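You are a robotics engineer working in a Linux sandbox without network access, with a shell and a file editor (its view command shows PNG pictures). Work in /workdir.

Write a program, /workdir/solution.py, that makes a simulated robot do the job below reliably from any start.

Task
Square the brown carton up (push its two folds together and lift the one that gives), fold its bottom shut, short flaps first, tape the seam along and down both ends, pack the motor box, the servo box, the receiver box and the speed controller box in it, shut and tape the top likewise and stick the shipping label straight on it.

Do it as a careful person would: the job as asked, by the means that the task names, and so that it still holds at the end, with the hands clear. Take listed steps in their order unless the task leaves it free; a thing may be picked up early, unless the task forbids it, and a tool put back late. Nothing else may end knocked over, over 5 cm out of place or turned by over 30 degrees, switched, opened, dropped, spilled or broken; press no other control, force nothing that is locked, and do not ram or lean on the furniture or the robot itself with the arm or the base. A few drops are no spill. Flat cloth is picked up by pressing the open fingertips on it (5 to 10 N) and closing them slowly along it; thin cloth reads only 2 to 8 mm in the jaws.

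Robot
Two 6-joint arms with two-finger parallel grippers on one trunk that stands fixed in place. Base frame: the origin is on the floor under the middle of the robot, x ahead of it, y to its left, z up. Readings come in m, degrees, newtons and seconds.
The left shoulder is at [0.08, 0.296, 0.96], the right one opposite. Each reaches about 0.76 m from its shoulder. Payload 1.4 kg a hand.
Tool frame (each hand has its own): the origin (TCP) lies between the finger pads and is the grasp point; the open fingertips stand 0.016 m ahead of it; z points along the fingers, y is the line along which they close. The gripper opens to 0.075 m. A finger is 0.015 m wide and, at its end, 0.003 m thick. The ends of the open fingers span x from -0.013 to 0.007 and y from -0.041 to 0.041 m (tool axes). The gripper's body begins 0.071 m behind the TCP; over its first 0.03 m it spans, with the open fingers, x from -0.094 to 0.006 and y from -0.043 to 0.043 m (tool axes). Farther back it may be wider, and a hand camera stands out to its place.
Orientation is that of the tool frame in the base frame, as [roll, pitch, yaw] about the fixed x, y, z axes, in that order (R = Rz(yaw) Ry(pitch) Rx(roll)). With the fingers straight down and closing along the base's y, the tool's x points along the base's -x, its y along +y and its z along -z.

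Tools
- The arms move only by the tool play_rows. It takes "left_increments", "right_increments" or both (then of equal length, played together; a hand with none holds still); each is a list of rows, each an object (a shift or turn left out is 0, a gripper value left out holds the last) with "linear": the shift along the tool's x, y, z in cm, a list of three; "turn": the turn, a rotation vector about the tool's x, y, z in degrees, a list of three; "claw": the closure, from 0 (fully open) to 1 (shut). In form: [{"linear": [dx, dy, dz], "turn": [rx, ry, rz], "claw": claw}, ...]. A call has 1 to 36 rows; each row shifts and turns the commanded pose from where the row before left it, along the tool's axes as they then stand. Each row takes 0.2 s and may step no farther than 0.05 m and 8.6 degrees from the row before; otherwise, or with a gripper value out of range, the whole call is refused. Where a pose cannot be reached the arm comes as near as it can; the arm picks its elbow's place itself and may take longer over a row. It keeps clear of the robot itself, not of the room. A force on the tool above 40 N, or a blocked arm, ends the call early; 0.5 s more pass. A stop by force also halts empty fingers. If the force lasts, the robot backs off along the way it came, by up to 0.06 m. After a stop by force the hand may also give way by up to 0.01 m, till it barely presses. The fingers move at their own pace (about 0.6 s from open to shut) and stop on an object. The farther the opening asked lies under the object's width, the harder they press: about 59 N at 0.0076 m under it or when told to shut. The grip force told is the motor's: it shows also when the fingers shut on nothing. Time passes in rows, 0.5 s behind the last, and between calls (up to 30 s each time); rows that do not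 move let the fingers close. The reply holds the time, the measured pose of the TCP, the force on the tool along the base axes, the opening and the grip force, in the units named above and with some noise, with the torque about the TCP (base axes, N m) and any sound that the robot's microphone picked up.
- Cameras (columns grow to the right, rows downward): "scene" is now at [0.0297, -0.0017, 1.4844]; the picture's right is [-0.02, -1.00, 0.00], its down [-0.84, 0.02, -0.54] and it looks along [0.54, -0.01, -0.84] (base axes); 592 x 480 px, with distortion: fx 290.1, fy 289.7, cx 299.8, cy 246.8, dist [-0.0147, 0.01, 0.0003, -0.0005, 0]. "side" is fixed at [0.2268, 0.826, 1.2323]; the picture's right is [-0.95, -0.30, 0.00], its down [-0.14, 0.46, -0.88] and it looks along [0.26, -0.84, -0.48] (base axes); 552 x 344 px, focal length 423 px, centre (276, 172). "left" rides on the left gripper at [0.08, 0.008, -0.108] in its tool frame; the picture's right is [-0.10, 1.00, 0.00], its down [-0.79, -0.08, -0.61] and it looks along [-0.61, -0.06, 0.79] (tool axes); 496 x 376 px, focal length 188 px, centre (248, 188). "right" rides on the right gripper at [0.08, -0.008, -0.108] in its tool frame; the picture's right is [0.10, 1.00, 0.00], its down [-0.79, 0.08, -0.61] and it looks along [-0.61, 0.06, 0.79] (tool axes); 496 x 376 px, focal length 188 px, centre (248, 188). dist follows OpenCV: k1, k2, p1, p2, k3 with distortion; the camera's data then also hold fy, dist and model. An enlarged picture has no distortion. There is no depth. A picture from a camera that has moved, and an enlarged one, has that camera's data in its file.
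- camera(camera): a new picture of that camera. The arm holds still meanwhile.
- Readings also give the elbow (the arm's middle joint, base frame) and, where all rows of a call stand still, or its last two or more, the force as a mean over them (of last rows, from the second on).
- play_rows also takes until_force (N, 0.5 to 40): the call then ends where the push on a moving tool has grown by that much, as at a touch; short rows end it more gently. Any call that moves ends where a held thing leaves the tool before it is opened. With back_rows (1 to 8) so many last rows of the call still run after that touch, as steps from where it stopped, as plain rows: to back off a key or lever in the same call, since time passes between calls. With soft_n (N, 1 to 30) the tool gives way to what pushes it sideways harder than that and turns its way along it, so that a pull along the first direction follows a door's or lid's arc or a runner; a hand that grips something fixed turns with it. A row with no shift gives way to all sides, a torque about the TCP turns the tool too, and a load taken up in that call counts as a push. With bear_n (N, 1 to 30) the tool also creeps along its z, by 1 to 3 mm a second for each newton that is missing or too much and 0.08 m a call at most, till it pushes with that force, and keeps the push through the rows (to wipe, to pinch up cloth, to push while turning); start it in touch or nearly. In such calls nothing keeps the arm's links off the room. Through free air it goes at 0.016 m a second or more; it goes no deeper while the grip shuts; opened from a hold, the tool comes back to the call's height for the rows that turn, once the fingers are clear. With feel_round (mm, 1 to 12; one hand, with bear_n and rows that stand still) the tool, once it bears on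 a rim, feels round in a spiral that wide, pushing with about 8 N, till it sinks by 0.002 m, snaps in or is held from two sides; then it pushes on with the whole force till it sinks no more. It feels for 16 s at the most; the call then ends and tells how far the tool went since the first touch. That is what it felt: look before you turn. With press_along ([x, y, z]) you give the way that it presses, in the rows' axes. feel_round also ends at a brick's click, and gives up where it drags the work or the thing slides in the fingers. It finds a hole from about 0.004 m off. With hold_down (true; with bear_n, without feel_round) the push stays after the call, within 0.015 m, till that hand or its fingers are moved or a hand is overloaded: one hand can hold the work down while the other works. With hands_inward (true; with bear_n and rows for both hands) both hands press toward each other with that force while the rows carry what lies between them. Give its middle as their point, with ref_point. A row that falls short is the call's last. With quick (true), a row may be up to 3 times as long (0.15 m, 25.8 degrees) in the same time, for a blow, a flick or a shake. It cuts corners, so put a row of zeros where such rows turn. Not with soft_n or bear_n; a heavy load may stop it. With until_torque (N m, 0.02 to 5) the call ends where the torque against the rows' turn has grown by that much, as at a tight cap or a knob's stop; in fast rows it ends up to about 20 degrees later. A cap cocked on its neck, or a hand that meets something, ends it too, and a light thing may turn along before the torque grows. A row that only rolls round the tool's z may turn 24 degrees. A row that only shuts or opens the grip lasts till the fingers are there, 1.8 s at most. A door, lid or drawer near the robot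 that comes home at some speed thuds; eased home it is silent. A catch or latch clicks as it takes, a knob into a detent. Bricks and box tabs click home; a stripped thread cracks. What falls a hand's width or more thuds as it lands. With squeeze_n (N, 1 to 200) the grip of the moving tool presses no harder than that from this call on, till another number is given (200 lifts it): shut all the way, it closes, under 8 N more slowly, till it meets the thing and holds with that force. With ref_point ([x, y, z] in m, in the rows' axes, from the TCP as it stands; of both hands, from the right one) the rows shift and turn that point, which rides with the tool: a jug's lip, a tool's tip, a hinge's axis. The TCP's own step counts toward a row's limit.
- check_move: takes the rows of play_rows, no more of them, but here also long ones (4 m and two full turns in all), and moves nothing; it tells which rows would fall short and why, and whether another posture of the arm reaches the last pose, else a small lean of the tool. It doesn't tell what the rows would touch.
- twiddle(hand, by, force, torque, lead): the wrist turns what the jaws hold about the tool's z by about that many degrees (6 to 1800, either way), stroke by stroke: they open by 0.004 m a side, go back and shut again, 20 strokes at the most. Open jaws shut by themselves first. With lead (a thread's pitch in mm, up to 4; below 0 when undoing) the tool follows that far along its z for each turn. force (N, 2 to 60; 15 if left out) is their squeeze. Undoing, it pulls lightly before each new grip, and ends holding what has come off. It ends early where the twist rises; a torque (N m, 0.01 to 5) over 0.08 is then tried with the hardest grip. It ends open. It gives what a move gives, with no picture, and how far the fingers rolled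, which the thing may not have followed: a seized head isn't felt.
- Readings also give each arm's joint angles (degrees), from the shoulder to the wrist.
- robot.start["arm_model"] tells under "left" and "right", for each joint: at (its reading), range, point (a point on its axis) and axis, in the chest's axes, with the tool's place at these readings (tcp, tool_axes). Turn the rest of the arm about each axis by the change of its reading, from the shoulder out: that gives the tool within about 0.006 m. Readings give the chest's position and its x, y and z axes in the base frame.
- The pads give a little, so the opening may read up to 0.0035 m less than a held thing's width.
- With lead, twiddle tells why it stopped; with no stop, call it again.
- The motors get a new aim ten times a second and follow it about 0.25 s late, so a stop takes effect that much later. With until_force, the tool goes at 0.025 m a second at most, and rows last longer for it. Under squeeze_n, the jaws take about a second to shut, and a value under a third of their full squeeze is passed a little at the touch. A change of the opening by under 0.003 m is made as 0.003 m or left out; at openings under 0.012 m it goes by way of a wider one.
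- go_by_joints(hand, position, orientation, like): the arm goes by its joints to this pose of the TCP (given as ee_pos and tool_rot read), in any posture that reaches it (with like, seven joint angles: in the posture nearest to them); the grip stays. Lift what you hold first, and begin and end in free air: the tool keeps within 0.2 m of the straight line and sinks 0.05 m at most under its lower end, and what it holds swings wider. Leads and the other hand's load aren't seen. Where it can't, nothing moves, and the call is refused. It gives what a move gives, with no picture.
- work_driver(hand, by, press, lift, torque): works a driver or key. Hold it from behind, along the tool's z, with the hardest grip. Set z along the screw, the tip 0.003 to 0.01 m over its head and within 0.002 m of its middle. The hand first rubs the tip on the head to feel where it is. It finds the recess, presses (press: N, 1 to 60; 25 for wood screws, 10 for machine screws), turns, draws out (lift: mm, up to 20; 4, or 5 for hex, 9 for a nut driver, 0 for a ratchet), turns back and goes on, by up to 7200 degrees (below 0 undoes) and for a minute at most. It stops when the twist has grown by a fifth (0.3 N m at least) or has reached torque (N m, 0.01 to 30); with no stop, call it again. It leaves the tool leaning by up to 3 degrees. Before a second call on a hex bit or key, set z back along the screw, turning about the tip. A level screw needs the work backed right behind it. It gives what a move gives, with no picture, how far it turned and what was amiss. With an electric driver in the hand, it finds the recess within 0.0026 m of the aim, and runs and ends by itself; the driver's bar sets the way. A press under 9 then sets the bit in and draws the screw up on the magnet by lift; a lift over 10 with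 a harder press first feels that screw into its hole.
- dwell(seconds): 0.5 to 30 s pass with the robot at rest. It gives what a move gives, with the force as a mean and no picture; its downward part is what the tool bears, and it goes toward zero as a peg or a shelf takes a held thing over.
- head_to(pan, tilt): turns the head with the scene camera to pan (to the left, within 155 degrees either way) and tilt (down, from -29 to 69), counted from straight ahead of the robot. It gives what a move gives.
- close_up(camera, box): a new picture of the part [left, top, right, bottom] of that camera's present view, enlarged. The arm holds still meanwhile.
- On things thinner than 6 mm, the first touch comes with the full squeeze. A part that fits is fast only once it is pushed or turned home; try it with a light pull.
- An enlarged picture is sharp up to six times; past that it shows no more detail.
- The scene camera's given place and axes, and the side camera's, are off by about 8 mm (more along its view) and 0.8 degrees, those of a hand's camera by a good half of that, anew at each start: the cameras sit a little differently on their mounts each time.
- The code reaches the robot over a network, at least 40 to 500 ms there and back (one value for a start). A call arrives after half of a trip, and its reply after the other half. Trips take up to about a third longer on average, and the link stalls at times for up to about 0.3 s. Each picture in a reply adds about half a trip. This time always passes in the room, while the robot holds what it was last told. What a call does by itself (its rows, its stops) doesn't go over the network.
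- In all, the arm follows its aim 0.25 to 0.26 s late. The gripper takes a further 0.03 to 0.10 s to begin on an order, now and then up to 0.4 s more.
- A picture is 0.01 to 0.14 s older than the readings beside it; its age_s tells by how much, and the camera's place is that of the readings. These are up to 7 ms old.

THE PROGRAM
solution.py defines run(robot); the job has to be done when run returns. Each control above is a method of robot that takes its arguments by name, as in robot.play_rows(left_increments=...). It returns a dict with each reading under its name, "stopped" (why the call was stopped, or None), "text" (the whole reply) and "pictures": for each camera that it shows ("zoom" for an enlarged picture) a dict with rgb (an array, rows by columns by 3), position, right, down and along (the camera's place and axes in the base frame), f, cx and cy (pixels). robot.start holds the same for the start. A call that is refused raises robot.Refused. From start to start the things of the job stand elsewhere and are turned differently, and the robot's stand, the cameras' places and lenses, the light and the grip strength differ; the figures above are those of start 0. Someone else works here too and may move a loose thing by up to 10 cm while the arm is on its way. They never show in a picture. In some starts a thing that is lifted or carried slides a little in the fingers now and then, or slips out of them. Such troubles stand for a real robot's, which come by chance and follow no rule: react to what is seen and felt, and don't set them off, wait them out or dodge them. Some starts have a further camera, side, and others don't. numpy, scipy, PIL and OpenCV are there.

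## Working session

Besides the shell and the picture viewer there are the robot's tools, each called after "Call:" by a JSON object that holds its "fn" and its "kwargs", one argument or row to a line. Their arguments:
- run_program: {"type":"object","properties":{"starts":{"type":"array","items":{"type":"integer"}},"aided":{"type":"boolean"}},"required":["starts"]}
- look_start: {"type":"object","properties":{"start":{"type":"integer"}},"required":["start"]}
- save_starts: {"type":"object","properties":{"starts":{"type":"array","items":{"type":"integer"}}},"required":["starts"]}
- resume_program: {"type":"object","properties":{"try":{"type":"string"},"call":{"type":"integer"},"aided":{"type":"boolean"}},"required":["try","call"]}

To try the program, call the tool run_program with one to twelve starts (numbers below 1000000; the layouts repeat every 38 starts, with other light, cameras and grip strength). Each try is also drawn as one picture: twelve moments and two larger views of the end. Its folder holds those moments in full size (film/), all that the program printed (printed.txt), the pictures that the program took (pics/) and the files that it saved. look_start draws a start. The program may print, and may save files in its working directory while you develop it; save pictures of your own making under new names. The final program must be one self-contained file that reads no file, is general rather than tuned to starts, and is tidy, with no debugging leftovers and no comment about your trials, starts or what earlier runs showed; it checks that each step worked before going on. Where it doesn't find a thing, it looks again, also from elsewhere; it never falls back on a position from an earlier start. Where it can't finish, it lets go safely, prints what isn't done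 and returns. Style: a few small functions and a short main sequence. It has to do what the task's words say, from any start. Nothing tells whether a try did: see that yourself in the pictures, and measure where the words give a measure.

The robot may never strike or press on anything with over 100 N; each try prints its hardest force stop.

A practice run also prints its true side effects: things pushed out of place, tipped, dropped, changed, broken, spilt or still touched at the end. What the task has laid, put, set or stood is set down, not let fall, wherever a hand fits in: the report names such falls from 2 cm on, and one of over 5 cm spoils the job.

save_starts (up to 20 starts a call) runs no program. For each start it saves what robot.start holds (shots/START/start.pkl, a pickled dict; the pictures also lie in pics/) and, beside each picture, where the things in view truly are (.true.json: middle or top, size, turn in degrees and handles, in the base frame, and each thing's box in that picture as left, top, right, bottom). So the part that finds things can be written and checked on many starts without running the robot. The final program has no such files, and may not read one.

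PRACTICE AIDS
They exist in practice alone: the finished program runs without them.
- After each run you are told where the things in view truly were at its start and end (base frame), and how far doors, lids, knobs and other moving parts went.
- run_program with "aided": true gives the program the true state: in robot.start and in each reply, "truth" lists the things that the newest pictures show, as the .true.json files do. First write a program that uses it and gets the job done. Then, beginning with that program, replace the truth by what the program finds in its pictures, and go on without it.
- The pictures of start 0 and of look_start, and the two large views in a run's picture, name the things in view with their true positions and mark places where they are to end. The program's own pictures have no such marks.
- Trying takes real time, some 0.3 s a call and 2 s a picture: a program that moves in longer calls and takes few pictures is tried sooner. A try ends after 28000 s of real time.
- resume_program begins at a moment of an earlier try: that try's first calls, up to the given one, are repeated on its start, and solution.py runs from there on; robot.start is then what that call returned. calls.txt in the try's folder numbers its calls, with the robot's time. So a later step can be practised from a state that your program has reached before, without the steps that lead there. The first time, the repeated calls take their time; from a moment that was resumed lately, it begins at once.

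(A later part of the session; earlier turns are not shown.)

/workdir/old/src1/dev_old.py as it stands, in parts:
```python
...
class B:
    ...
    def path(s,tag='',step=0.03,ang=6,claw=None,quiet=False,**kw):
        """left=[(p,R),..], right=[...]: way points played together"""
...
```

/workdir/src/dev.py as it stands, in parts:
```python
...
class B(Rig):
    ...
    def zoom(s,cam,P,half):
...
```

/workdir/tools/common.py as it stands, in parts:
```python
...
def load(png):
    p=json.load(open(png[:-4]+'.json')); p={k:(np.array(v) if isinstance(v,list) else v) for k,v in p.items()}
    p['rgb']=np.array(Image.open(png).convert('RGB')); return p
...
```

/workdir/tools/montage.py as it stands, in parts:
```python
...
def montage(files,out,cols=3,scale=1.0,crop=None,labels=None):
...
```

```bash
cd /workdir; for f in exp/e5.py exp/e21.py exp/e22.py exp/e39.py exp/e40.py exp/e41.py; do echo "#### $f"; cat $f; done
```

```text
#### exp/e5.py
def run(robot):
    b=B(robot)
    def see(c='scene'):
        b.zoom(c,vec(0.37,0.08,0.75),0.28); b.carton()
    I=b.T['brown carton inside']; yaw=I['yaw']; a=rot(Z,yaw)@X; bb=np.cross(Z,a)
    C=vec(*I['top'][:2],0.72)+0.045*bb; fl,hr=C-0.105*a,C+0.105*a
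    R0=rot(Z,yaw+90)@DOWN
    RL=rot(bb,-40)@R0; RR=rot(bb,45)@R0
    g=0.006
    b.path('over',left=[tip(fl-g*a+0.03*Z,RL),tip(fl-g*a+0.01*Z,RL),tip(fl-g*a-0.001*Z,RL)],right=[tip(hr+0.17*a+0.03*Z,RR),tip(hr+0.17*a+0.01*Z,RR),tip(hr+0.17*a-0.004*Z,RR)],claw=1,quiet=True)
    zl,zr=[tip_of(b.pose(h))[2]-0.72+0.00013*b.r[h+'_contact_force'][2] for h in HANDS]; print('table',zl,zr)
    zr+=0.0045
    def rep(tag):
        l,r=tip_of(b.pose('left')),tip_of(b.pose('right'))
        print(tag,'t',b.r['clock'],'span %.1f'%(1000*np.linalg.norm(l-r)),'al %.1f zl %.1f zr %.1f'%(1000*(l-fl)@a,1000*(l[2]-.72),1000*(r[2]-.72)),'FL',b.r['left_contact_force'],'FR',b.r['right_contact_force'],b.r['stopped'])
    b.path('in',right=[tip(hr+0.17*a+zr*Z,RR),tip(hr+(0.15-g)*a+zr*Z,RR)],step=0.005,quiet=True); rep('in')
    L0=tip_of(b.pose('left')); L0[2]=0.72+zl
    def poses(th,P,tilt,lift=0):
        up=0.0
        d=vec(0.21+0.15*cosd(th),0,0)[0]*a+(0.15*sind(th)+lift)*Z
        u=unit(d)
        return dict(left=[loaded('left',tip(L0+up*Z,RL),P*u*vec(1,1,0.5))],right=[loaded('right',tip(L0+d+(zr-zl-0.0052)*Z,rot(bb,tilt)@R0),-P*u)])

    def do(seq,tag):
        W=[poses(*x) for x in seq]
        b.path('s',left=[w['left'][0] for w in W],right=[w['right'][0] for w in W],step=0.008,quiet=True); rep(tag); see()

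    do([(2,8,45,0),(2,16,48,0.015),(5,20,52,0.025),(15,17,55,0.02),(30,11,55,0.015),(45,7,55,0.015),(60,5,55,0.01),(75,4,50,0.005),(90,4,45,0.0),(100,4,40,-0.003)],'100')
    # right tip holds it down, left leaves
    def rt(th,dz,tilt,fx=3): return loaded('right',tip(hr+0.15*cosd(th)*a+(0.15*sind(th)+0.0035+dz)*Z,rot(bb,tilt)@R0),-fx*a-8*Z)
    b.path('hold',right=[rt(100,0,35)],step=0.004); 
    b.path('leave',left=[tip(fl-0.06*a+0.02*Z,RL),tip(fl-0.14*a+0.12*Z,rot(bb,-10)@R0)],quiet=True); see()
    b.path('over',right=[rt(t,0,35) for t in (110,120,130,140)],step=0.008); see()
    b.path('over',right=[rt(t,0,35) for t in (150,)],step=0.008); see()
    b.path('back',right=[rt(t,0.003,35,0) for t in (140,130,120,110,100,90,80)],step=0.01)
    b.by('right',0.03*Z,quiet=True); see()
    for hold in (30,):
        I=b.T['brown carton']; a=rot(Z,I['yaw'])@X; C=vec(*I['centre'][:2],0.72); th0=180-b.T['brown carton back wall']['now']
        def top(th,dz,fx=2): return loaded('right',tip(C+(0.06+0.15*cosd(th))*a+(0.15*sind(th)+0.007+dz)*Z,R0),-fx*a-8*Z)
        b.path('on',right=[top(th0,0.04),top(th0,0,2)],step=0.01)
        b.path('over',right=[top(t,0) for t in np.linspace(th0,135,8)],step=0.008); see()
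        b.r=robot.dwell(seconds=hold); see()
        b.path('back',right=[top(t,0.002,0) for t in np.linspace(135,85,8)],step=0.01)
        b.by('right',0.03*Z,quiet=True); see()
    b.r=robot.dwell(seconds=20); see()
#### exp/e21.py
def run(robot):
    b=resumed(robot,36)
    see(b); world(b)
    c,a,n=ctop(b); top=vec(*c[:2],0.8935)
    def P(h,phi,off=0.006,dz=0,lean=40,r=0.058):
        inw=SIDE[h]*a
        return at(tipat(top-0.105*inw,inw,phi,r,off=off)+dz*Z,frame(-Z*cosd(lean)+inw*sind(lean),x=-inw))
    del b.things['carton']; b.things['carton']=[(c-0.03*Z,cpose(b)[1],vec(0.109,0.0965,0.0785))]
    b.go('near',**{h:[P(h,55,0.012)] for h in HANDS},step=0.02)
    for last,hold_ in ((140,0),(140,20),(150,0),(158,0)):
        seq=[(90,40,.058),(110,40,.058),(125,36,.055),(last-8,186-last,.05),(last,176-last,.05)]
        b.go('fold',**{h:[P(h,f,lean=l,r=r) for f,l,r in seq] for h in HANDS},step=0.015); see(b)
        if hold_: robot.dwell(seconds=hold_)
        b.go('back',**{h:[P(h,f,0.012,lean=l,r=r) for f,l,r in seq[::-1]+[(65,40,.058)]] for h in HANDS},step=0.02,quiet=True); see(b)
    robot.dwell(seconds=20); see(b)
#### exp/e22.py
def run(robot):
    b=resumed(robot,39)
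    b.go('up',**{h:[(b.aim(h)[0]+vec(0,0.08*SIDE[h],0.03),b.aim(h)[1])] for h in HANDS})
    see(b); world(b); c,A=cpose(b); yaw=heading(A[:,0])
    b.travel('left',LPARK)
    o,gy=gun(b); del b.things['gun']
    P=gun_grasp(o,gy,0)
    b.travel('left',up(P,0.07),opening=0.06); b.go('down',left=[P],step=0.02,quiet=True); b.grip('left',0); print(b.gap('left'))
    b.go('lift',left=[up(P,0.1)],step=0.02,quiet=True)
    y2=102; o2=vec(0.37,0.40,0.749)-rot(Z,y2)@vec(-0.0685,-0.0175,0); Q=gun_grasp(o2,y2,0)
    b.go('carry',left=swing('left',b.aim('left'),up(Q,0.1))+[up(Q,0.02),Q],step=0.02,quiet=True); b.grip('left',0.06); b.go('up',left=[up(Q,0.07)],quiet=True)
    o,gy=o2,y2
    b.things['gun']=[(o,rot(Z,gy),vec(0.155,0.065,0.03))]
    b.travel('left',LPARK); o,gy=gun(b,(0.35,0.45,0.75)); print(o2,o,gy)
    psi=-50; H=hold(c,A,psi,7); b.travel('right',(H[0]+vec(-0.005,-0.035,0.05),rot(X,10)@H[1]),[H],opening=0.05); b.grip('right',0)
    W=[hold(c+(vec(0.40,0.05,c[2])-c)*u+0.003*Z,rot(Z,(-145-yaw)*u)@A,psi,5) for u in np.linspace(0,1,7)]
    b.go('yaw',right=W+[up(W[-1],-0.003)],step=0.015,turn=5,quiet=True); b.grip('right',0.05); b.by('right',0.05*Z-0.03*b.aim('right')[1][:,2],quiet=True); see(b); world(b)
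    b.things['gun']=[(o,rot(Z,gy),vec(0.155,0.065,0.03))]
    c,a,n=ctop(b); top=vec(*c[:2],0.897); s=-a; print('top',top,a)
    Rl=frame(-Z*cosd(40)+n*sind(40),x=-n); lean=rot(Z,-120)@s; Rr=frame(-Z*cosd(55)-sind(55)*lean,x=lean)
    def P(h,phi,off=0.006,dz=0):
        inw=SIDE[h]*n
        return at(tipat(top-0.0768*inw,inw,phi,0.052,off=off)+dz*Z,Rl if h=='left' else Rr)
    for h in ('right','left'): b.travel(h,P(h,0,0.04,0.02),opening=0.075*(h=='left'))
    b.go('near',**{h:[P(h,-5,0.006)] for h in HANDS},step=0.012,quiet=True); see(b)
    b.go('fold',**{h:[P(h,f) for f in (20,45,70,90)] for h in HANDS},step=0.04); see(b)
    b.go('fold',**{h:[P(h,f) for f in (97,)] for h in HANDS},step=0.012); see(b)
    b.go('back',**{h:[P(h,f,0.012) for f in (90,70,50,30)]+[P(h,20,0.03,0.03)] for h in HANDS},step=0.02,quiet=True); see(b)
#### exp/e39.py
def longs(b,z=0.897,lam=25,look=True,N=10):
    c,a,n=ctop(b); top=vec(*c[:2],z); s=a*np.sign(a[0]); n=np.cross(s,Z)
    Rl=frame(-Z*cosd(lam)+n*sind(lam),x=-s); lean=rot(Z,-120)@s; Rr=frame(-Z*cosd(55)-sind(55)*lean,x=lean)
    inner=vec(-0.003,0.039*np.sign(Rl[:,1]@n),0.016)
    def P(h,phi,off=0.004,r=0.061,f=0,fz=0,ds=0):
        inw=SIDE[h]*n; pt=inner if h=='left' else TIP
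        return loaded(h,at(tipat(top-0.0768*inw,inw,phi,r,off=off)+ds*s,Rl if h=='left' else Rr,pt),f*inw-fz*Z,pt)
    b.travel('right',P('right',0,0.035,0.07),opening=0); b.travel('left',P('left',0,0.04,0.07),opening=0.075)
    b.go('near',right=[P('right',0,0.02,0.028),P('right',0,r=0.028)],left=[P('left',0,0.02),P('left',0)],step=0.02)
    A=[(8,3.5,0),(24,5.5,1),(40,5,3),(58,3,4.5),(75,1.5,6)]
    b.go('first',left=[P('left',p,f=f,fz=fz) for p,f,fz in A]+[P('left',90,r=0.066,fz=N)],right=[P('right',0,r=0.028,f=f) for p,f,fz in A]+[P('right',0,r=0.028)],step=0.04)
    if look: see(b); b.zoom('side',top,0.16)
    b.go('rise',right=[P('right',0,0.012,0.028),P('right',0,0.012),P('right',0)],step=0.02)
    b.go('second',right=[P('right',p,f=f,fz=fz) for p,f,fz in A]+[P('right',90,r=0.056,fz=7)],left=[P('left',90,r=0.066,fz=N,f=f) for p,f,fz in A]+[P('left',90,r=0.066,fz=N-3)],step=0.04)
    if look: see(b); b.zoom('side',top,0.16)
    b.robot.dwell(seconds=10)
    b.go('up',**{h:[up(b.pose(h),0.075)] for h in HANDS}); see(b)
def run(robot):
    b=resumed(robot,69)
    see(b); c,s,n=upright(b); top=vec(*c[:2],0.8195)
    world(b,False); b.things={k:v for k,v in b.things.items() if k not in BOXES}; b.things['gun']=[(vec(0.326,0.461,0.749),rot(Z,102),vec(0.155,0.065,0.03))]
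    b.things['carton']=cshell(top,s,63)
    P=lambda h,*a,**k: short(h,top,s,*a,**k)
    for h in ('right','left'): b.travel(h,P(h,-80,0.01,r=0.115),opening=0.075)
    b.go('under',**{h:[P(h,-80,0.01,r=0.075),P(h,-70,0.012,r=0.065),P(h,-45,0.012),P(h,-20,0.008)] for h in HANDS},step=0.02); see(b)
    b.go('fold',**{h:[P(h,f) for f in (0,20,45,70,90)] for h in HANDS},step=0.04); see(b)
    seq=[(110,40,.058),(125,36,.055),(140,30,.05),(152,24,.05)]
    b.go('over',**{h:[P(h,f,lean=l,r=r) for f,l,r in seq] for h in HANDS},step=0.015); see(b)
    robot.dwell(seconds=15)
    b.go('back',**{h:[P(h,f,0.012,lean=l,r=r) for f,l,r in seq[::-1]+[(90,40,.058),(65,40,.058)]]+[P(h,30,0.04,0.02)] for h in HANDS},step=0.02,quiet=True); see(b)
    c,s,n=upright(b); b.things['carton']=cshell(top,s,-87)
    m=vec(*c[:2],0.795); m1=vec(0.39,0.05,0.795); y0=heading(s)
    tips(b,[(m+(m1-m)*u,y0+(35-y0)*u) for u in np.linspace(0,1,7)]); see(b)
    c,s,n=upright(b); b.things['carton']=cshell(vec(*c[:2],0.8195),s,-87)
    longs(b,0.823)
#### exp/e40.py
def run(robot):
    b=resumed(robot,70)
    see(b); world(b,False); b.things={k:v for k,v in b.things.items() if k not in BOXES}; o,gy=vec(0.326,0.461,0.749),102; b.things['gun']=[(o,rot(Z,gy),vec(0.155,0.065,0.03))]
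    hold_and_gun(b,0.823,o,gy); tape(b,0.823); gun_down(b,o,gy); b.travel('left',LPARK); see(b); b.zoom('side',vec(0.4,0.04,0.8),0.16)
    print([t for t in b.last['truth'] if 'tape' in t['name']])
#### exp/e41.py
SHOWN = [(2, 44, 91, 38, 39, 53), (15, 57, 70, 75, 54, 14), (35, 34, 65, 72, 68, 1), (2, 47, 91, 54, 17, 7),
 (14, -13, 145, -6, 33, -61), (4, 6, 139, -16, 31, 41), (-1, 14, 149, -34, 23, 55), (14, 45, 71, 64, 83, 89),
 (79, 44, 83, 16, 168, -41), (75, 65, 62, 9, 157, -47), (59, 58, 109, -67, 143, -106), (71, 21, 139, -8, 163, -81)]
def run(robot):
    b=Rig(robot); D=[]; sp=robot.start['pictures']['scene']
    def shot(tag,cam,P=None,half=None,box=None):
        if P is not None:
            (u,v),k=project(sp,P)[0],half*sp['f']/((P-sp['position'])@sp['along']); box=[int(max(0,u-k)),int(max(0,v-0.81*k)),int(min(592,u+k)),int(min(480,v+0.81*k))]
        r=robot.close_up(camera=cam,box=box) if box else robot.camera(camera=cam)
        D.append(dict(tag=tag,cam=cam,pic=r['pictures']['zoom' if box else cam],truth=r.get('truth'),read={h:b.read(h) for h in HANDS},gap={h:b.gap(h) for h in HANDS}))
    b.things={'all':[(vec(0.6,0.1,0.38),LEVEL,vec(0.45,0.8,0.385)),(vec(0.6,0.5,0.4),LEVEL,vec(0.28,0.3,0.4)),(vec(0.8,0.05,0.85),LEVEL,vec(0.18,0.4,0.13))]}
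    AWAY=vec(-85,0,95,80,90,0)
    for h in HANDS: b.travel(h,pose_at(h,AWAY))
    shot('all','scene'); shot('L','scene',vec(0.5,0.48,0.74),0.27); shot('M','scene',vec(0.47,0.1,0.72),0.33); shot('R','scene',vec(0.48,-0.25,0.72),0.3); shot('card','scene',vec(0.72,0.05,0.8),0.33)
    for h in HANDS:
        for k,q in enumerate(SHOWN):
            b.travel(h,pose_at(h,vec(*q)))
            shot('tip '+h,'scene',b.pose(h)[0],0.11)
            if k==1:
                shot('own '+h,h,box=[168,120,328,240]); shot('view '+h,h)
                r0=b.read(h); b.reply=robot.dwell(seconds=0.5); print('creep',b.read(h)[0]-r0[0])
        b.travel(h,pose_at(h,AWAY))
    pickle.dump(D,open('cal.pkl','wb'))
```

```bash
cd /workdir; for f in exp/e32.py exp/e33.py exp/e35.py exp/e36.py exp/e38.py tools/common.py tools/cal9.py tools/v2.py tools/show.sh; do echo "#### $f"; cat $f; done
```

```text
#### exp/e32.py
def lab(b,cam,P,half=0.12):
    b.zoom(cam,P,half); print('   label',[(t['centre'],t['yaw'],t['tilt']) for t in b.last['truth'] if t['name']=='shipping label'])
def run(robot):
    b=resumed(robot,56)
    b.things['gun']=[(vec(0.332,0.463,0.749),rot(Z,102),vec(0.155,0.065,0.03))]
    b.things['feeder']=[(vec(0.581,0.376,0.757),LEVEL,vec(0.06,0.06,0.038))]
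    L=vec(0.555,0.377,0.795); G=L+vec(-0.057+0.003,0.012,0)
    best=[]
    for az in range(-60,61,10):
      for pit in (5,10,15):
        for fl in (1,-1):
            R=frame(rot(Z,az)@vec(cosd(pit),0,-sind(pit)),y=fl*Z); m=min(margin('left',G,R),margin('left',G-0.03*R[:,2],R))
            if m>0: best.append((round(m),az,pit,fl,round(1000*b.room('left',0.03)(joints_for('left',G,R))[0])))

    az,pit,fl=-40,10,-1
    R=frame(rot(Z,az)@vec(cosd(pit),0,-sind(pit)),y=fl*Z); print(R)
    b.grip('left',0.03)
    b.travel('left',(G-0.04*R[:,2]+0.04*Z,R),[(G-0.04*R[:,2],R)]); b.settle({'left':(G-0.04*R[:,2],R)}); b.go('in',left=[(G,R)],step=0.01); lab(b,'side',L)
    b.grip('left',0); print(b.gap('left')); lab(b,'side',L)
    b.by('left',0.01*Z,'up',step=0.005); lab(b,'side',L)
    b.by('left',0.02*Z-0.02*X,'up',step=0.005); lab(b,'side',L)
    b.by('left',0.06*Z-0.02*X,'up',step=0.01); lab(b,'side',L,0.2); lab(b,'left',L+0.09*Z-0.04*X)
#### exp/e33.py
def lab(b,cam,P,half=0.12):
    b.zoom(cam,P,half); print('   label',[(t['centre'],t['yaw'],t['tilt']) for t in b.last['truth'] if t['name']=='shipping label'])
def run(robot):
    b=resumed(robot,59)
    top=vec(0.403,0.051,0.899); s=rot(Z,36)@X; n=np.cross(s,Z)
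    b.things['carton']=[(top-0.09*Z,rot(Z,36),vec(0.109,0.079,0.09))]
    R=b.aim('left')[1]
    L=top-0.035*s-0.02*n
    lean=rot(Z,-105)@s; Rr=frame(-Z*cosd(50)-sind(50)*lean,x=lean)
    Pr=lambda d,z,f=0: loaded('right',at(L+d*s+z*Z,Rr),-f*Z)
    b.travel('right',Pr(0.035,0.04),opening=0.0); b.go('press',right=[Pr(0.035,0.005),Pr(0.035,0.002,6)],step=0.01); lab(b,'side',top,0.15)
    b.go('up',right=[Pr(0.035,0.03)],step=0.01); lab(b,'side',top,0.15)
    b.grip('left',0.012); lab(b,'side',top,0.15)
    b.by('left',-0.02*s,'out',step=0.005); lab(b,'side',top,0.15)
    b.by('left',-0.02*s,'out',step=0.005); lab(b,'side',top,0.15)
    b.by('left',0.05*Z-0.12*n,'out',step=0.02)
    b.go('wipe',right=[Pr(0.035,0.002,6),Pr(-0.045,0.002,6)],step=0.01); lab(b,'scene',top,0.15)
    b.go('up',right=[Pr(-0.045,0.04),(Pr(-0.045,0.06)[0]+0.12*n,Rr)],step=0.02); b.by('left',-0.1*n); lab(b,'side',top,0.15); lab(b,'scene',top,0.15); lab(b,'scene',vec(0.70,0.0,0.8),0.16)
#### exp/e35.py
def tips(b,steps,F=16,look=False,lean=40):
    def P(h,m,yaw,off=0,f=0):
        s=rot(Z,yaw)@X*SIDE[h]
        return loaded(h,at(m+(0.1126+off)*s,orient(105*SIDE[h],45,20)),-f*s)
    for h in ('right','left'): b.travel(h,up(P(h,*steps[0],0.03),0.02),[P(h,*steps[0],0.012)],opening=0)
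    b.go('squeeze',**{h:[P(h,*steps[0]),P(h,*steps[0],f=F)] for h in HANDS},step=0.006)
    parts=np.array_split(np.arange(1,len(steps)),4) if look else [range(1,len(steps))]
    for part in parts:
        b.go('carry',**{h:[P(h,*steps[k],f=F) for k in part] for h in HANDS},step=0.012)
        if look: see(b); b.zoom('side',vec(0.4,0.05,0.82),0.25)
    b.go('free',**{h:[P(h,*steps[-1]),P(h,*steps[-1],0.03)] for h in HANDS},step=0.012,quiet=True)
def run(robot):
    b=resumed(robot,54)
    see(b); world(b)
    b.things['gun']=[(vec(0.326,0.461,0.749),rot(Z,102),vec(0.155,0.065,0.03))]
    c,a,n=ctop(b); s=a*np.sign(a[0]); n=np.cross(s,Z); b.things['carton']=[(c-0.038*Z,cpose(b)[1],vec(0.109,0.09,0.0785))]
    m=vec(*c[:2],0.875)-0.055*n; m1=vec(0.335,0.05,0.875); y0=heading(s)
    S=[(m+(m1-m)*u,y0+(90-y0)*u) for u in np.linspace(0,1,6)]
    S+=[(vec(0.335+0.125*t/90,0.05,0.72+0.155*cosd(t)+0.1335*sind(t)+0.004*(t<90)),90) for t in range(10,91,10)]
    tips(b,S,look=True); see(b); b.pic('side')
#### exp/e36.py
def run(robot):
    b=resumed(robot,63)
    see(b); world(b); b.things['gun']=[(vec(0.326,0.461,0.749),rot(Z,102),vec(0.155,0.065,0.03))]
    c,A=cpose(b); s=A[:,0]*np.sign(A[1,0]); n=np.cross(s,Z); print(c,A)
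    b.things['carton']=[(c-0.038*n,A,vec(0.109,0.09,0.0785))]
    m=c-0.035*n+0.008*Z
    S=arc(m,heading(s),(0.33,0.0),0.0875,0.0865); S+=[(vec(0.388,-0.04,S[-1][0][2]+0.004),90)]
    tips(b,S,look=3); see(b)
    c,s,n=upright(b); top=vec(*c[:2],0.8195); print(top,s); b.things['carton']=cshell(top,s,0)
    def P(h,phi,off=-0.004,dz=0,r=0.058):
        inw=-SIDE[h]*s
        return at(tipat(top-0.105*inw,inw,phi,r,off=off)+dz*Z,orient(180,22,-30*SIDE[h]))
    for h in ('right','left'): b.travel(h,P(h,0,-0.015,0.04),opening=0)
    b.go('in',**{h:[P(h,0,-0.015)] for h in HANDS},step=0.015); see(b)
    b.go('spread',**{h:[P(h,-f) for f in (0,20,40,60,80,100,115)] for h in HANDS},step=0.015); see(b)
    robot.dwell(seconds=5)
    b.go('up',**{h:[P(h,-f,-0.008) for f in (100,80,60)]+[P(h,-50,-0.02,0.05)] for h in HANDS},step=0.02); see(b)
#### exp/e38.py
def run(robot):
    b=resumed(robot,64)
    see(b); c,s,n=upright(b); top=vec(*c[:2],0.8195)
    world(b,False); b.things['gun']=[(vec(0.326,0.461,0.749),rot(Z,102),vec(0.155,0.065,0.03))]
    for nme,(x,y,yaw) in {"motor box":(0.569,-0.27,-101),"servo box":(0.447,-0.374,75),"receiver box":(0.429,-0.224,34),"speed controller box":(0.54,-0.132,-75)}.items():
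        half=vec(*BOXES[nme][0]); b.things[nme]=[(vec(x,y,0.72+half[2]),rot(Z,yaw),half)]
    b.things['carton']=cshell(top,s,0)
    park(b,'receiver box',(0.35,-0.33),-10)
    b.travel('right',(vec(0.3,-0.3,0.95),DOWN)); see(b); c,s,n=upright(b); top=vec(*c[:2],0.8195)
    spread(b,top,s)
    c,s,n=upright(b); top=vec(*c[:2],0.8195); b.things['carton']=cshell(top,s,62)
    b.travel('left',(vec(0.25,0.35,0.98),DOWN))
    for name in ("receiver box","motor box","speed controller box","servo box"):
        if not pack(b,name,top,s):
            park(b,name,(0.36,-0.32),-5); print(pack(b,name,top,s))
        b.zoom('right',top-0.08*Z,0.16); b.carton(); print({t['name']:(t['centre'],t['yaw'],t['tilt']) for t in b.last['truth'] if t['name'] in BOXES})
        c,s,n=upright(b); top=vec(*c[:2],0.8195); b.things['carton']=cshell(top,s,64)
#### tools/common.py
import sys,pickle,json,glob
sys.path.insert(0,'/workdir/tools')
exec(open('/workdir/src/base.py').read()); exec(open('/workdir/src/see.py').read())
from PIL import Image,ImageDraw
from montage import montage
from truth import truth
np.set_printoptions(precision=4,suppress=True,linewidth=200)
def load(png):
    p=json.load(open(png[:-4]+'.json')); p={k:(np.array(v) if isinstance(v,list) else v) for k,v in p.items()}
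    p['rgb']=np.array(Image.open(png).convert('RGB')); return p
def start(i): return pickle.load(open(f'/workdir/shots/{i}/start.pkl','rb'))
def ortho(pic,z=0.72,x0=0.1,x1=0.95,y0=-0.65,y1=0.8,res=0.003):
    xs=np.arange(x1,x0,-res); ys=np.arange(y1,y0,-res)
    G=np.stack(np.meshgrid(xs,ys,[z],indexing='ij'),-1).reshape(-1,3)
    uv=project(pic,G).reshape(len(xs),len(ys),2).astype(np.float32)-0.5
    return cv2.remap(pic['rgb'],uv[...,0],uv[...,1],cv2.INTER_CUBIC)
exec(open('/workdir/src/body.py').read())
def Rrpy(a): return Rotation.from_euler('xyz',a,degrees=True).as_matrix()
def draw_balls(im,pic,Bs,col=(0,255,0)):
    uv=project(pic,Bs[:,:3]); z=(Bs[:,:3]-pic['position'])@pic['along']
    for (u,v),r,zz in zip(uv,Bs[:,3],z):
        if zz>0.03: cv2.circle(im,(int(u),int(v)),int(r*pic['f']/zz),col,1,cv2.LINE_AA)

exec(open('/workdir/src/rig.py').read())
#### tools/cal9.py
exec(open("/workdir/tools/cal8.py").read().rsplit("if __name__",1)[0])
def res3(x,O,off,extra):
    r=[]; Rc=RV(x[:3])
    for o in O:
        i=HANDS.index(o['h']); p,R=pose_at(o['h'],o['q']+x[6+6*i:12+6*i]+extra(o)); p=p+x[18+3*i:21+3*i]/1000; pic=placed(o['pic'],Rc,o['pic']['position']+x[3:6]/1000)
        P=np.array([vec(0.0015,s*(o['gap']/2+0.001),0.016)+off*(1,s,1) for s in (-1,1)])@R.T+p
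        r.append((project(pic,P)-o['uv'])*1000*((p-pic['position'])@pic['along'])/pic['f'])
    return np.array(r)
def gfit(feat,nf,sig):
    N=len(OO); v=np.zeros(3+nf); Xs=[np.zeros(24) for _ in OO]
    def f(i,v,x): return np.r_[res3(x,OO[i],v[:3]/1000,lambda o:feat(v[3:],o)).ravel()/0.5,x[:18]/PRI,x[18:24]/10,anch(x,AN[i]).ravel()]
    for it in range(3):
        J=[];r=[]
        for i in range(N):
            r0=f(i,v,Xs[i]); Jv=np.column_stack([(f(i,v+0.01*d,Xs[i])-r0)/0.01 for d in np.eye(3+nf)]); Jx=np.column_stack([(f(i,v,Xs[i]+0.01*d)-r0)/0.01 for d in np.eye(24)])
            J.append(np.hstack([Jv]+[Jx*(k==i) for k in range(N)])); r.append(r0)
        J.append(np.eye(3+nf,3+nf+24*N)/sig); r.append(v/sig); J=np.vstack(J); r=np.concatenate(r); dx=np.zeros(J.shape[1])
        for k in range(10):
            w=1/np.sqrt(1+((r+J@dx)/2)**2*(k>0)); dx=-np.linalg.solve(J.T@(J*w[:,None]),J.T@(w*r))
        v=v+dx[:3+nf]; Xs=[x+dx[3+nf+24*i:][:24] for i,x in enumerate(Xs)]
    print('off',v[:3].round(2),'w',v[3:].round(3),'sd',np.sqrt(np.diag(np.linalg.inv(J.T@J)))[:3+nf].round(2))
    for run,O,x in zip(runs,OO,Xs):
        e=res3(x,O,v[:3]/1000,lambda o:feat(v[3:],o)); s=start(int(run.split('start')[1])); E=[]
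        for i,h in enumerate(HANDS):
            for q in (joints_for(h,vec(*s[h+'_ee_pos']),Rrpy(s[h+'_tool_rot'])),joints_for(h,vec(0.42,0.2*SIDE[h],0.78),DOWN)):
                o=dict(g=grav(h,q),dir=0*q,q=q); E.append((1000*(pose_at(h,q+x[6+6*i:12+6*i]+feat(v[3:],o))[0]-pose_at(h,q)[0])+x[18+3*i:21+3*i]).round(0))
        print('  ',x[:6].round(1),x[6:18].round(1),x[18:].round(0),e.std().round(2),*E)
    return v,Xs
if __name__=='__main__':
    gfit(lambda w,o:w*o['g'],6,3)
    gfit(lambda w,o:w[:6]*o['g']+w[6:12]*o['dir'],12,3)
    gfit(lambda w,o:w[:6]*o['g']+w[6:12]*o['dir']+w[12:]*np.tanh(o['g']/0.05),18,3)
#### tools/v2.py
exec(open('/workdir/tools/v1.py').read().rsplit("if __name__",1)[0])
for run in sorted(glob.glob('runs/072_*')):
    D=loadrun(run); T={t['name']:t for d in D for t in d['truth']}; T.update(truth(int(run.split('start')[1])))
    pic=D[1]['pic']; h,s,v=colours(pic['rgb']); white = (s < 0.2) & (v > 0.6 * np.percentile(v * (s < 0.2), 99.7))
    print([cv2.minAreaRect(np.float32(cast(pic,o,0.795)[:,:2]*1000)) for o in outlines(cleaned(white,7,13))],T['shipping label']['size'])
    l=spot_label(D[1]['pic']); g=spot_gun(D[1]['pic']); t=T['shipping label']; print('  label',l and (l[0]-t['centre'],heading(l[1][:,0])-t['yaw']-90))
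    t=T.get('red tape gun'); print('  gun',g and t and (g[0]-g[1]@vec(0.1415,-0.0505,0)-t['centre'],heading(g[1][:,0])-t['yaw']))
    for n in BOXES:
        b=spot_box(D[3]['pic'],n); print('  ',n,b and ((b[0]-T[n]['centre']),wrap(heading(b[1][:,0])-T[n]['yaw'],180).round(1),b[2]))
for i in range(38):
    r=spot_table(start(i)['pictures']['scene']); t=truth(i).get('carton leaflet'); print(i,r and (np.round(r[0],3),r[1][0],round(heading(r[1][1][:,0])),r[1][2][1].round(3)),t and (t['centre'],t['yaw']+90))
#### tools/show.sh
#!/bin/bash
# show.sh cols scale [first] [count] : montage of the newest run's own pictures
cd /workdir; R=${RUN:-$(ls -d runs/* | sort | tail -1)}; rm -f v/b.png
python3 tools/montage.py v/b.png $1 $2 $(ls $R/pics/*.png | grep -v '/000_' | tail -n +${3:-1} | head -${4:-100}) 2>&1 | tail -1
```

View /workdir/start0/pics/000_scene.png

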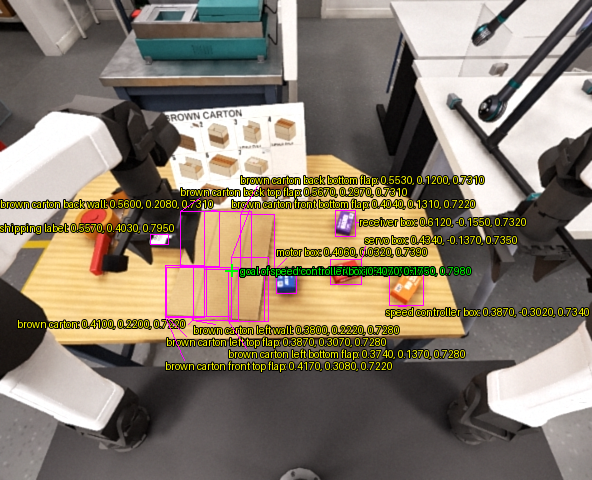

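```bash
cd /workdir; cat tools/v1.py | head -40; cat tools/truth.py tools/montage.py; cat tools/cal8.py; python3 tools/montage.py v/b.png 4 0.8 $(for r in runs/072_*; do ls $r/pics/*.png | grep -v '/000_' | head -4; done)
```

```text
exec(open('/workdir/tools/common.py').read())
def loadrun(run,f='cal.pkl'):
    D=pickle.load(open(run+'/'+f,'rb'))
    for d in D:
        for k in ('position','right','down','along'): d['pic'][k]=np.array(d['pic'][k])
    return D
if __name__=='__main__':
  for run in sorted(glob.glob('runs/072_*')):
    D=loadrun(run); T={t['name']:t for d in D[:5] for t in d['truth']}
    print(run,spot_table(D[0]['pic'])[0],spot_table(D[0]['pic'])[1][0],heading(spot_table(D[0]['pic'])[1][1][:,0]),spot_table(D[0]['pic'])[1][2],[(T[k]['centre'],T[k]['yaw'],T[k]['size']) for k in T if 'leaflet' in k])
    l=spot_label(D[1]['pic']); g=spot_gun(D[1]['pic']); t=T['shipping label']; print('  label',l and (l[0]-t['centre'],heading(l[1][:,0])-t['yaw']-90))
    t=T['red tape gun']; print('  gun',g and (g[0]-g[1]@vec(0.1415,-0.0505,0)-t['centre'],heading(g[1][:,0])-t['yaw']))
    for n in BOXES:
        b=spot_box(D[3]['pic'],n); print('  ',n,b and ((b[0]-T[n]['centre']),wrap(heading(b[1][:,0])-T[n]['yaw'],180).round(1),b[2]))
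  for i in range(38):
    r=spot_table(start(i)['pictures']['scene']); t=truth(i).get('carton leaflet'); print(i,r and (np.round(r[0],3),r[1][0],round(heading(r[1][1][:,0])),r[1][2][1].round(3)),t and (t['centre'],t['yaw']+90))
import json
def truth(i):
    T={}
    for c in ['scene','left','right','side']:
        try:
            for t in json.load(open(f'/workdir/shots/{i}/pics/000_{c}.true.json'))['things']: T[t['name']]=t
        except FileNotFoundError: pass
    return T
import sys
from PIL import Image, ImageDraw
def montage(files,out,cols=3,scale=1.0,crop=None,labels=None):
    ims=[Image.open(f).convert('RGB') if isinstance(f,str) else f for f in files]
    if crop: ims=[i.crop(crop) for i in ims]
    ims=[i.resize((int(i.width*scale),int(i.height*scale)),Image.LANCZOS) for i in ims]
    w=max(i.width for i in ims);h=max(i.height for i in ims)
    rows=(len(ims)+cols-1)//cols
    M=Image.new('RGB',(w*cols,h*rows))
    for k,i in enumerate(ims):
        M.paste(i,((k%cols)*w,(k//cols)*h))
        t=labels[k] if labels else (files[k][-28:] if isinstance(files[k],str) else str(k))
        d=ImageDraw.Draw(M); d.rectangle([(k%cols)*w,(k//cols)*h,(k%cols)*w+6*len(t)+4,(k//cols)*h+12],fill='black'); d.text(((k%cols)*w+2,(k//cols)*h),t,fill='yellow')
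    M.save(out)
if __name__=='__main__':
    montage(sys.argv[4:],sys.argv[1],int(sys.argv[2]),float(sys.argv[3]))
exec(open("/workdir/tools/cal7.py").read().rsplit("if __name__",1)[0])
off=vec(-0.65,0.3,-2)/1000
def res2(x,O,kind):
    r=[]
    for o in O:
        i=HANDS.index(o['h']); k=6+6*i; e=x[24:]; q=o['q']+x[k:k+6]
        if 'gain' in kind: q=q+e[6*i:6*i+6]*(o['q']-vec(20,30,100,20,90,0))/57
        if 'grav' in kind: q=q+e[6*i:6*i+6]*o['g']
        if 'dir' in kind: q=q+e[6*i:6*i+6]*o['dir']
        if 'sg' in kind: q=q+e[6*i:6*i+6]*np.tanh(o['g']/0.03)
        p,R=pose_at(o['h'],q); pic=placed(o['pic'],RV(x[:3]),o['pic']['position']+x[3:6]/1000)
        p=p+x[18+3*i:21+3*i]/1000
        if 'base' in kind:
            b0=vec(0.06,0.3*SIDE[o['h']],0.9); Rb=RV(e[6*i:6*i+3]); p,R=b0+Rb@(p-b0),Rb@R
        if 'tool' in kind: p=p+R@e[6*i:6*i+3]/200; R=R@RV(e[6*i+3:6*i+6])
        P=np.array([finger_end(s,o['gap'])[:4].mean(0)+off*(1,s,1) for s in (-1,1)])@R.T+p
        if 'f' in kind:
            d=P-pic['position']; al=unit(vec(0.54,0,-0.84)); P=P+np.outer(d@al,al)*e[0]/100
        r.append((project(pic,P)-o['uv'])*1000*((p-pic['position'])@pic['along'])/pic['f'])
    return np.array(r)

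def solve(f,n):
    x=np.zeros(n)
    for it in range(4):
        r=f(x); J=np.column_stack([(f(x+0.01*d)-r)/0.01 for d in np.eye(n)]); dx=np.zeros(n)
        for k in range(10):
            w=1/np.sqrt(1+((r+J@dx)/2)**2*(k>0)); dx=-np.linalg.solve(J.T@(J*w[:,None]),J.T@(w*r))
        x=x+dx
    return x
if __name__=='__main__':
  for kind in (['none'],['base'],['gain'],['grav'],['dir'],['sg'],['tool']):
    print(kind)
    for O,A in zip(OO,AN):
        x=solve(lambda x:np.r_[res2(x,O,kind).ravel()/0.6,x[:18]/PRI,x[18:24]/10,x[24:]/2,anch(x,A).ravel()],36); r=res2(x,O,kind)
        print('  ',x[:6].round(1),x[6:18].round(1),x[18:24].round(0),x[24:].round(1) if kind!=['none'] else '',r.std().round(2),np.diff(r,axis=1).std().round(2))
```

View /workdir/v/b.png

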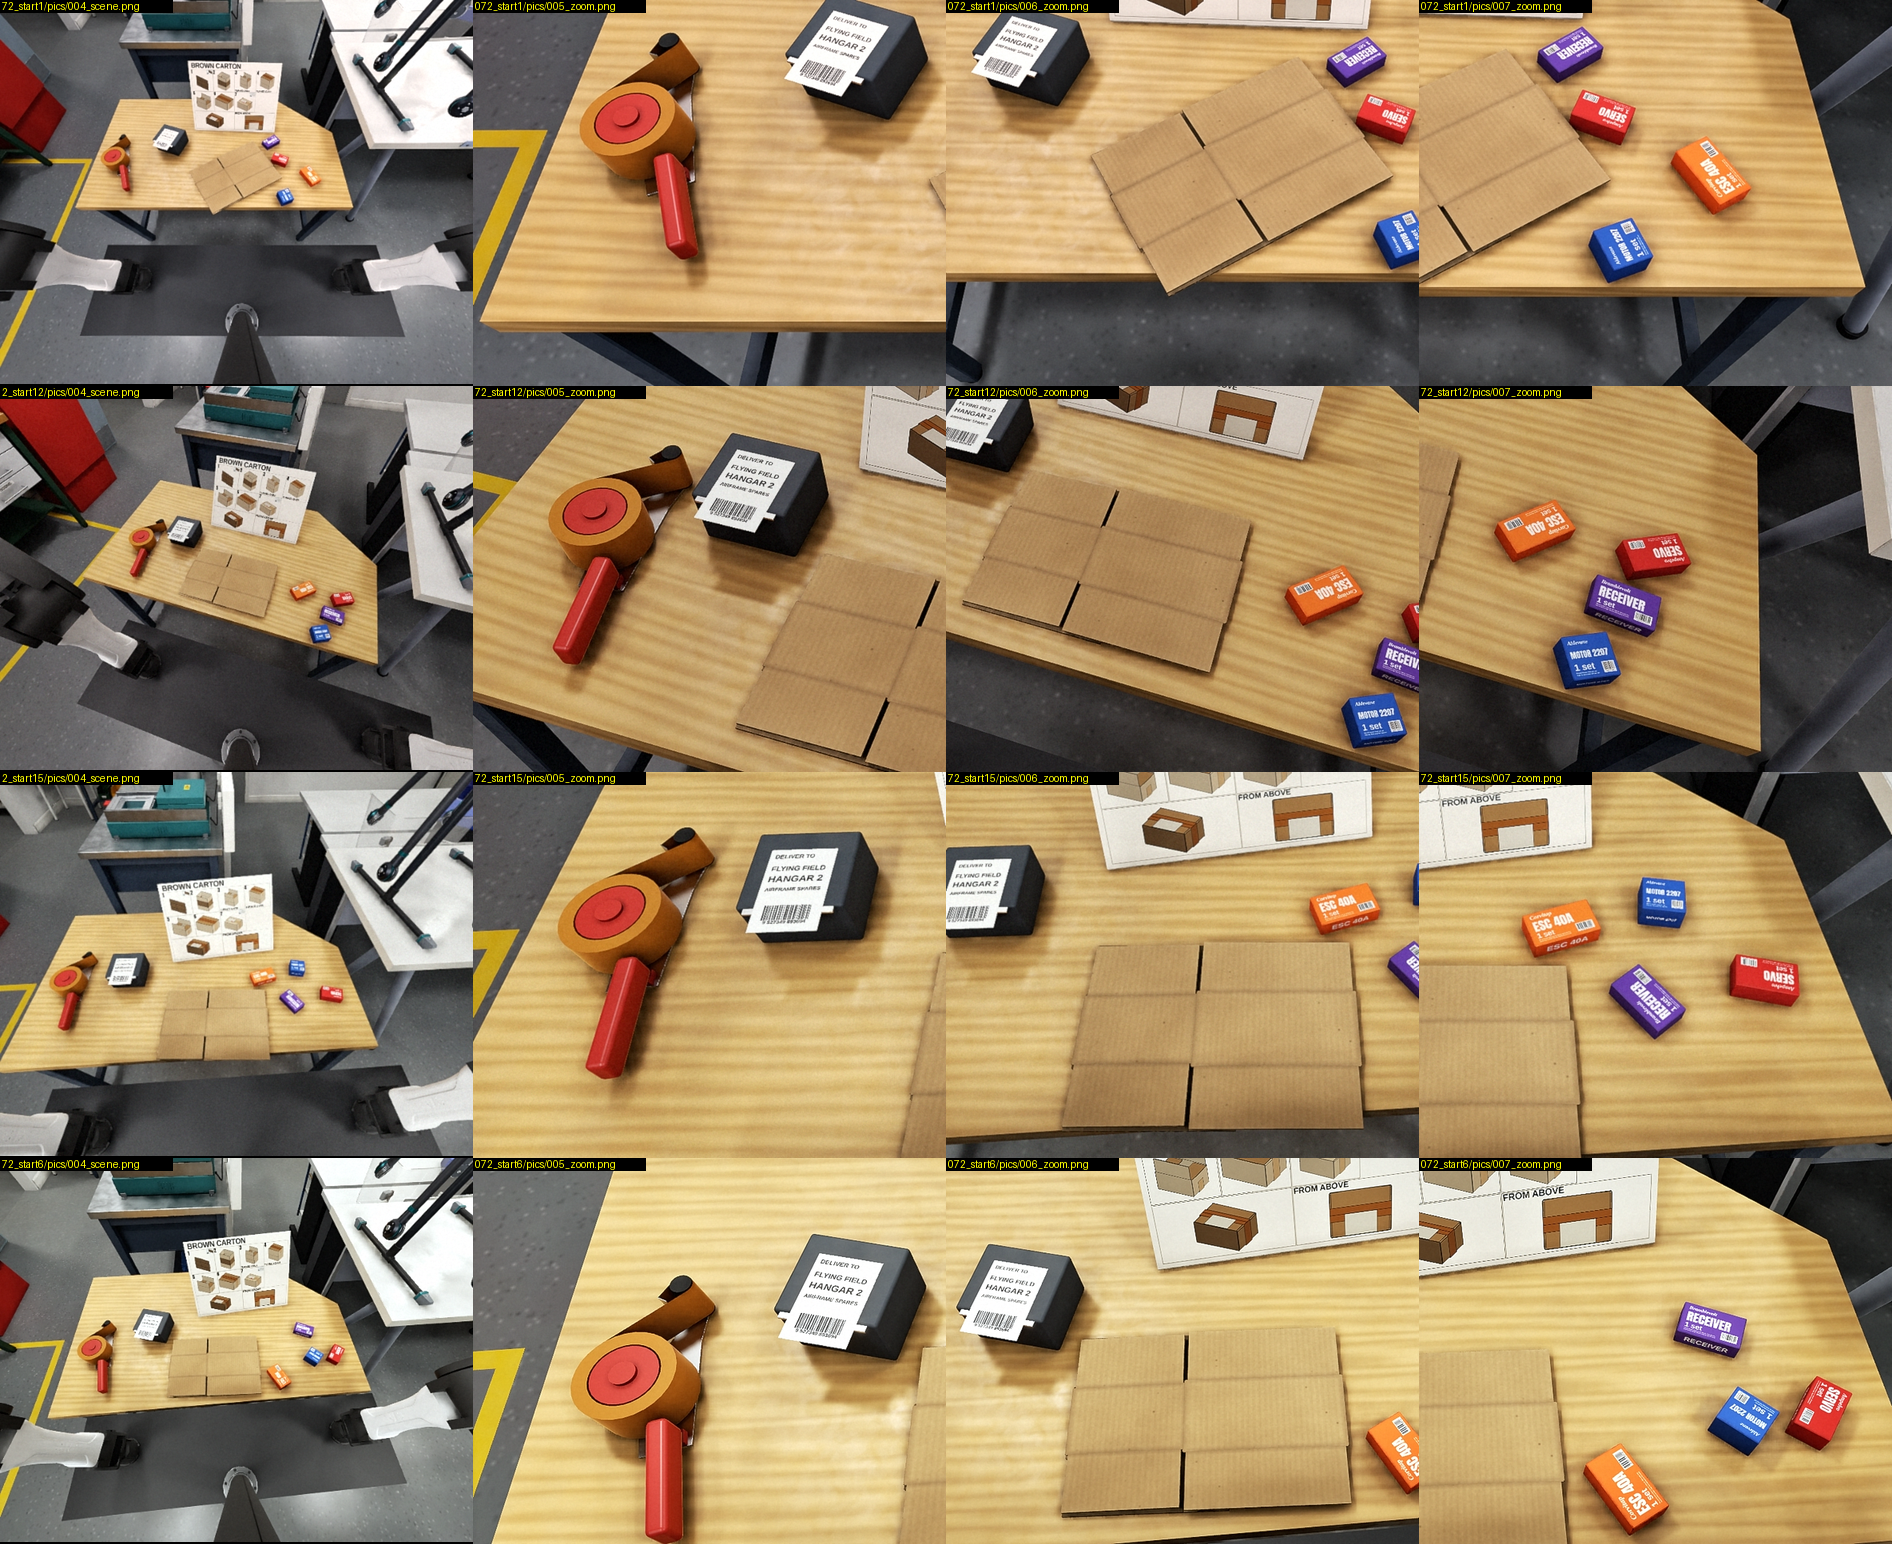

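```bash
cd /workdir; ls runs/070_start15 runs/070_start15/pics | head -50; cat runs/070_start15/pics/$(ls runs/070_start15/pics | grep zoom.json | head -1); echo; ls runs/*/pics/*zoom.png | wc -l; head -c 1500 runs/070_start15/printed.txt; python3 - <<'E'
import json
for t in json.load(open('/workdir/shots/15/pics/000_scene.true.json'))['things']:
    if 'carton' in t['name'] and t['name'][-4:]!='flap' or 'front top' in t['name']: print(t)
E
```

```text
runs/070_start15:
calls.txt
film
film.png
pics
printed.txt
sent.pkl
solution.py

runs/070_start15/pics:
310_zoom.json
310_zoom.png
311_scene.json
311_scene.png
312_zoom.json
312_zoom.png
316_zoom.json
316_zoom.png
318_zoom.json
318_zoom.png
320_zoom.json
320_zoom.png
324_zoom.json
324_zoom.png
330_zoom.json
330_zoom.png
336_zoom.json
336_zoom.png
337_side.json
337_side.png
338_zoom.json
338_zoom.png
341_zoom.json
341_zoom.png
342_zoom.json
342_zoom.png
345_zoom.json
345_zoom.png
{"position": [0.3684, -0.1304, 1.0212], "right": [-0.9812, -0.0621, -0.1826], "down": [-0.1841, 0.5834, 0.7911], "along": [0.0574, 0.8098, -0.5838], "f": 384.4, "cx": 171.5, "cy": 383.7, "age_s": 0.046}
668
   carton ([0.441, -0.026, 0.772], -93.0, 90) {'front B': 90.1, 'left B': 89.8, 'left T': -63.5, 'left wall': 87.6, 'right B': 89.8, 'right T': -62.3, 'right wall': 87.6}
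under l t=564.3 at [0.3725 0.1246 0.8787] err [ 1.1  5.1 -2.9] rot [ 0.6 -0.1  0.6] F [-1.6, 2.9, -2.5] gap 0.075 
under r t=564.3 at [ 0.3557 -0.1751  0.8809] err [-1.2 -5.  -0.7] rot [-1.1 -0.4  0.2] F [-0.5, -1.9, -2.5] gap 0.0747 
   carton ([0.441, -0.027, 0.772], -94.0, 90) {'front B': 90.1, 'left B': 89.8, 'left T': -20.8, 'left wall': 87.6, 'right B': 89.8, 'right T': -20.9, 'right wall': 87.6}
fold l t=566.6 at [0.3678 0.0396 0.8367] err [0.6 5.4 0.9] rot [0.3 0.2 0.4] F [0.2, 2.3, 6.0] gap 0.075 
fold r t=566.6 at [ 0.3605 -0.0903  0.8359] err [-0.7 -5.5  0. ] rot [-1.  -0.1 -0.2] F [0.4, -3.2, 5.2] gap 0.0747 
   carton ([0.441, -0.028, 0.772], -94.0, 90) {'front B': 90.1, 'left B': 89.8, 'left T': 91.5, 'left wall': 87.6, 'right B': 89.8, 'right T': 92.6, 'right wall': 87.6}
over l t=569.0 at [0.3718 0.0508 0.7942] err [ 3.3 -9.2  2.7] rot [-3.2 -0.3  0.2] F [-3.1, -0.5, 2.2] gap 0.075 
over r t=569.0 at [ 0.3647 -0.1038  0.7961] err [4.8 6.9 4.5] rot [ 2.4 -1.4  0.5] F [-1.9, 1.2, 2.3] gap 0.0747 
   carton ([0.441, -0.028, 0.772], -94.0, 90) {'front B': 90.1, 'left B': 89.7, 'left T': 143.6, 'left wall': 87.6, 'right B': 89.7, 'right T': 144.6, 'right wall': 87.6}
   carton ([0.441, -0.028, 0.772], -94.0, 90) {'front B': 90.0, 'left B': 89.7, 'left T': 87.1, 'left wall': 87.6, 'right B': 89.7, {'name': 'brown carton', 'centre': [0.373, 0.127, 0.722], 'size': [0.21, 0.101, 0.004], 'yaw': -94.0, 'tilt': 0, 'foot_top_z': [0.72, 0.723]}
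{'name': 'brown carton inside', 'top': [0.328, 0.13, 0.798], 'size': [0.198, 0.138], 'yaw': -94.0}
{'name': 'brown carton left wall', 'centre': [0.375, 0.157, 0.728], 'moves': 'turns', 'axis': [-1.0, 0.06, 0.0], 'pivot': [0.37, 0.082, 0.729], 'now': 2.0, 'shut_open': [90.0, 0.0], 'box': [199, 296, 259, 330]}
{'name': 'brown carton front top flap', 'centre': [0.462, 0.122, 0.722], 'handles': [[0.491, 0.12, 0.722]], 'moves': 'turns', 'axis': [-0.06, -1.0, 0.0], 'pivot': [0.423, 0.124, 0.722], 'now': 0.0, 'shut_open': [90.0, 0.0], 'box': [213, 273, 262, 296]}
{'name': 'brown carton back wall', 'centre': [0.364, -0.022, 0.731], 'moves': 'turns', 'axis': [-1.0, 0.06, 0.0], 'pivot': [0.357, -0.127, 0.729], 'now': 178.0, 'shut_open': [90.0, 0.0], 'box': [256, 295, 337, 330]}
{'name': 'brown carton right wall', 'centre': [0.362, -0.053, 0.724], 'moves': 'turns', 'axis': [-1.0, 0.06, 0.0], 'pivot': [0.366, 0.022, 0.723], 'now': 2.0, 'shut_open': [90.0, 0.0]}
```

```bash
cd /workdir; python3 - <<'E'
import json,glob,sys
sys.path.insert(0,'tools')
from montage import montage
L=[]
for r in ('015','036','039','050','054','063','064','069','070'):
    fs=[f for f in sorted(glob.glob(f'runs/{r}_*/pics/*zoom.json')) if json.load(open(f))['position'][2]>1.4]
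    print(r,len(fs)); L.append(fs[-1][:-5]+'.png')
L+= [f[:-5]+'.png' for f in sorted(glob.glob('runs/063_*/pics/*zoom.json')) if json.load(open(f))['position'][2]>1.4][:1]
L+= [f[:-5]+'.png' for f in sorted(glob.glob('runs/064_*/pics/*zoom.json')) if json.load(open(f))['position'][2]>1.4][4:5]
L+= [f[:-5]+'.png' for f in sorted(glob.glob('runs/070_*/pics/*zoom.json')) if json.load(open(f))['position'][2]>1.4][4:5]
montage(L,'v/b.png',4,0.6)
E
```

```text
015 5
036 9
039 11
050 4
054 1
063 6
064 5
069 10
070 9
```

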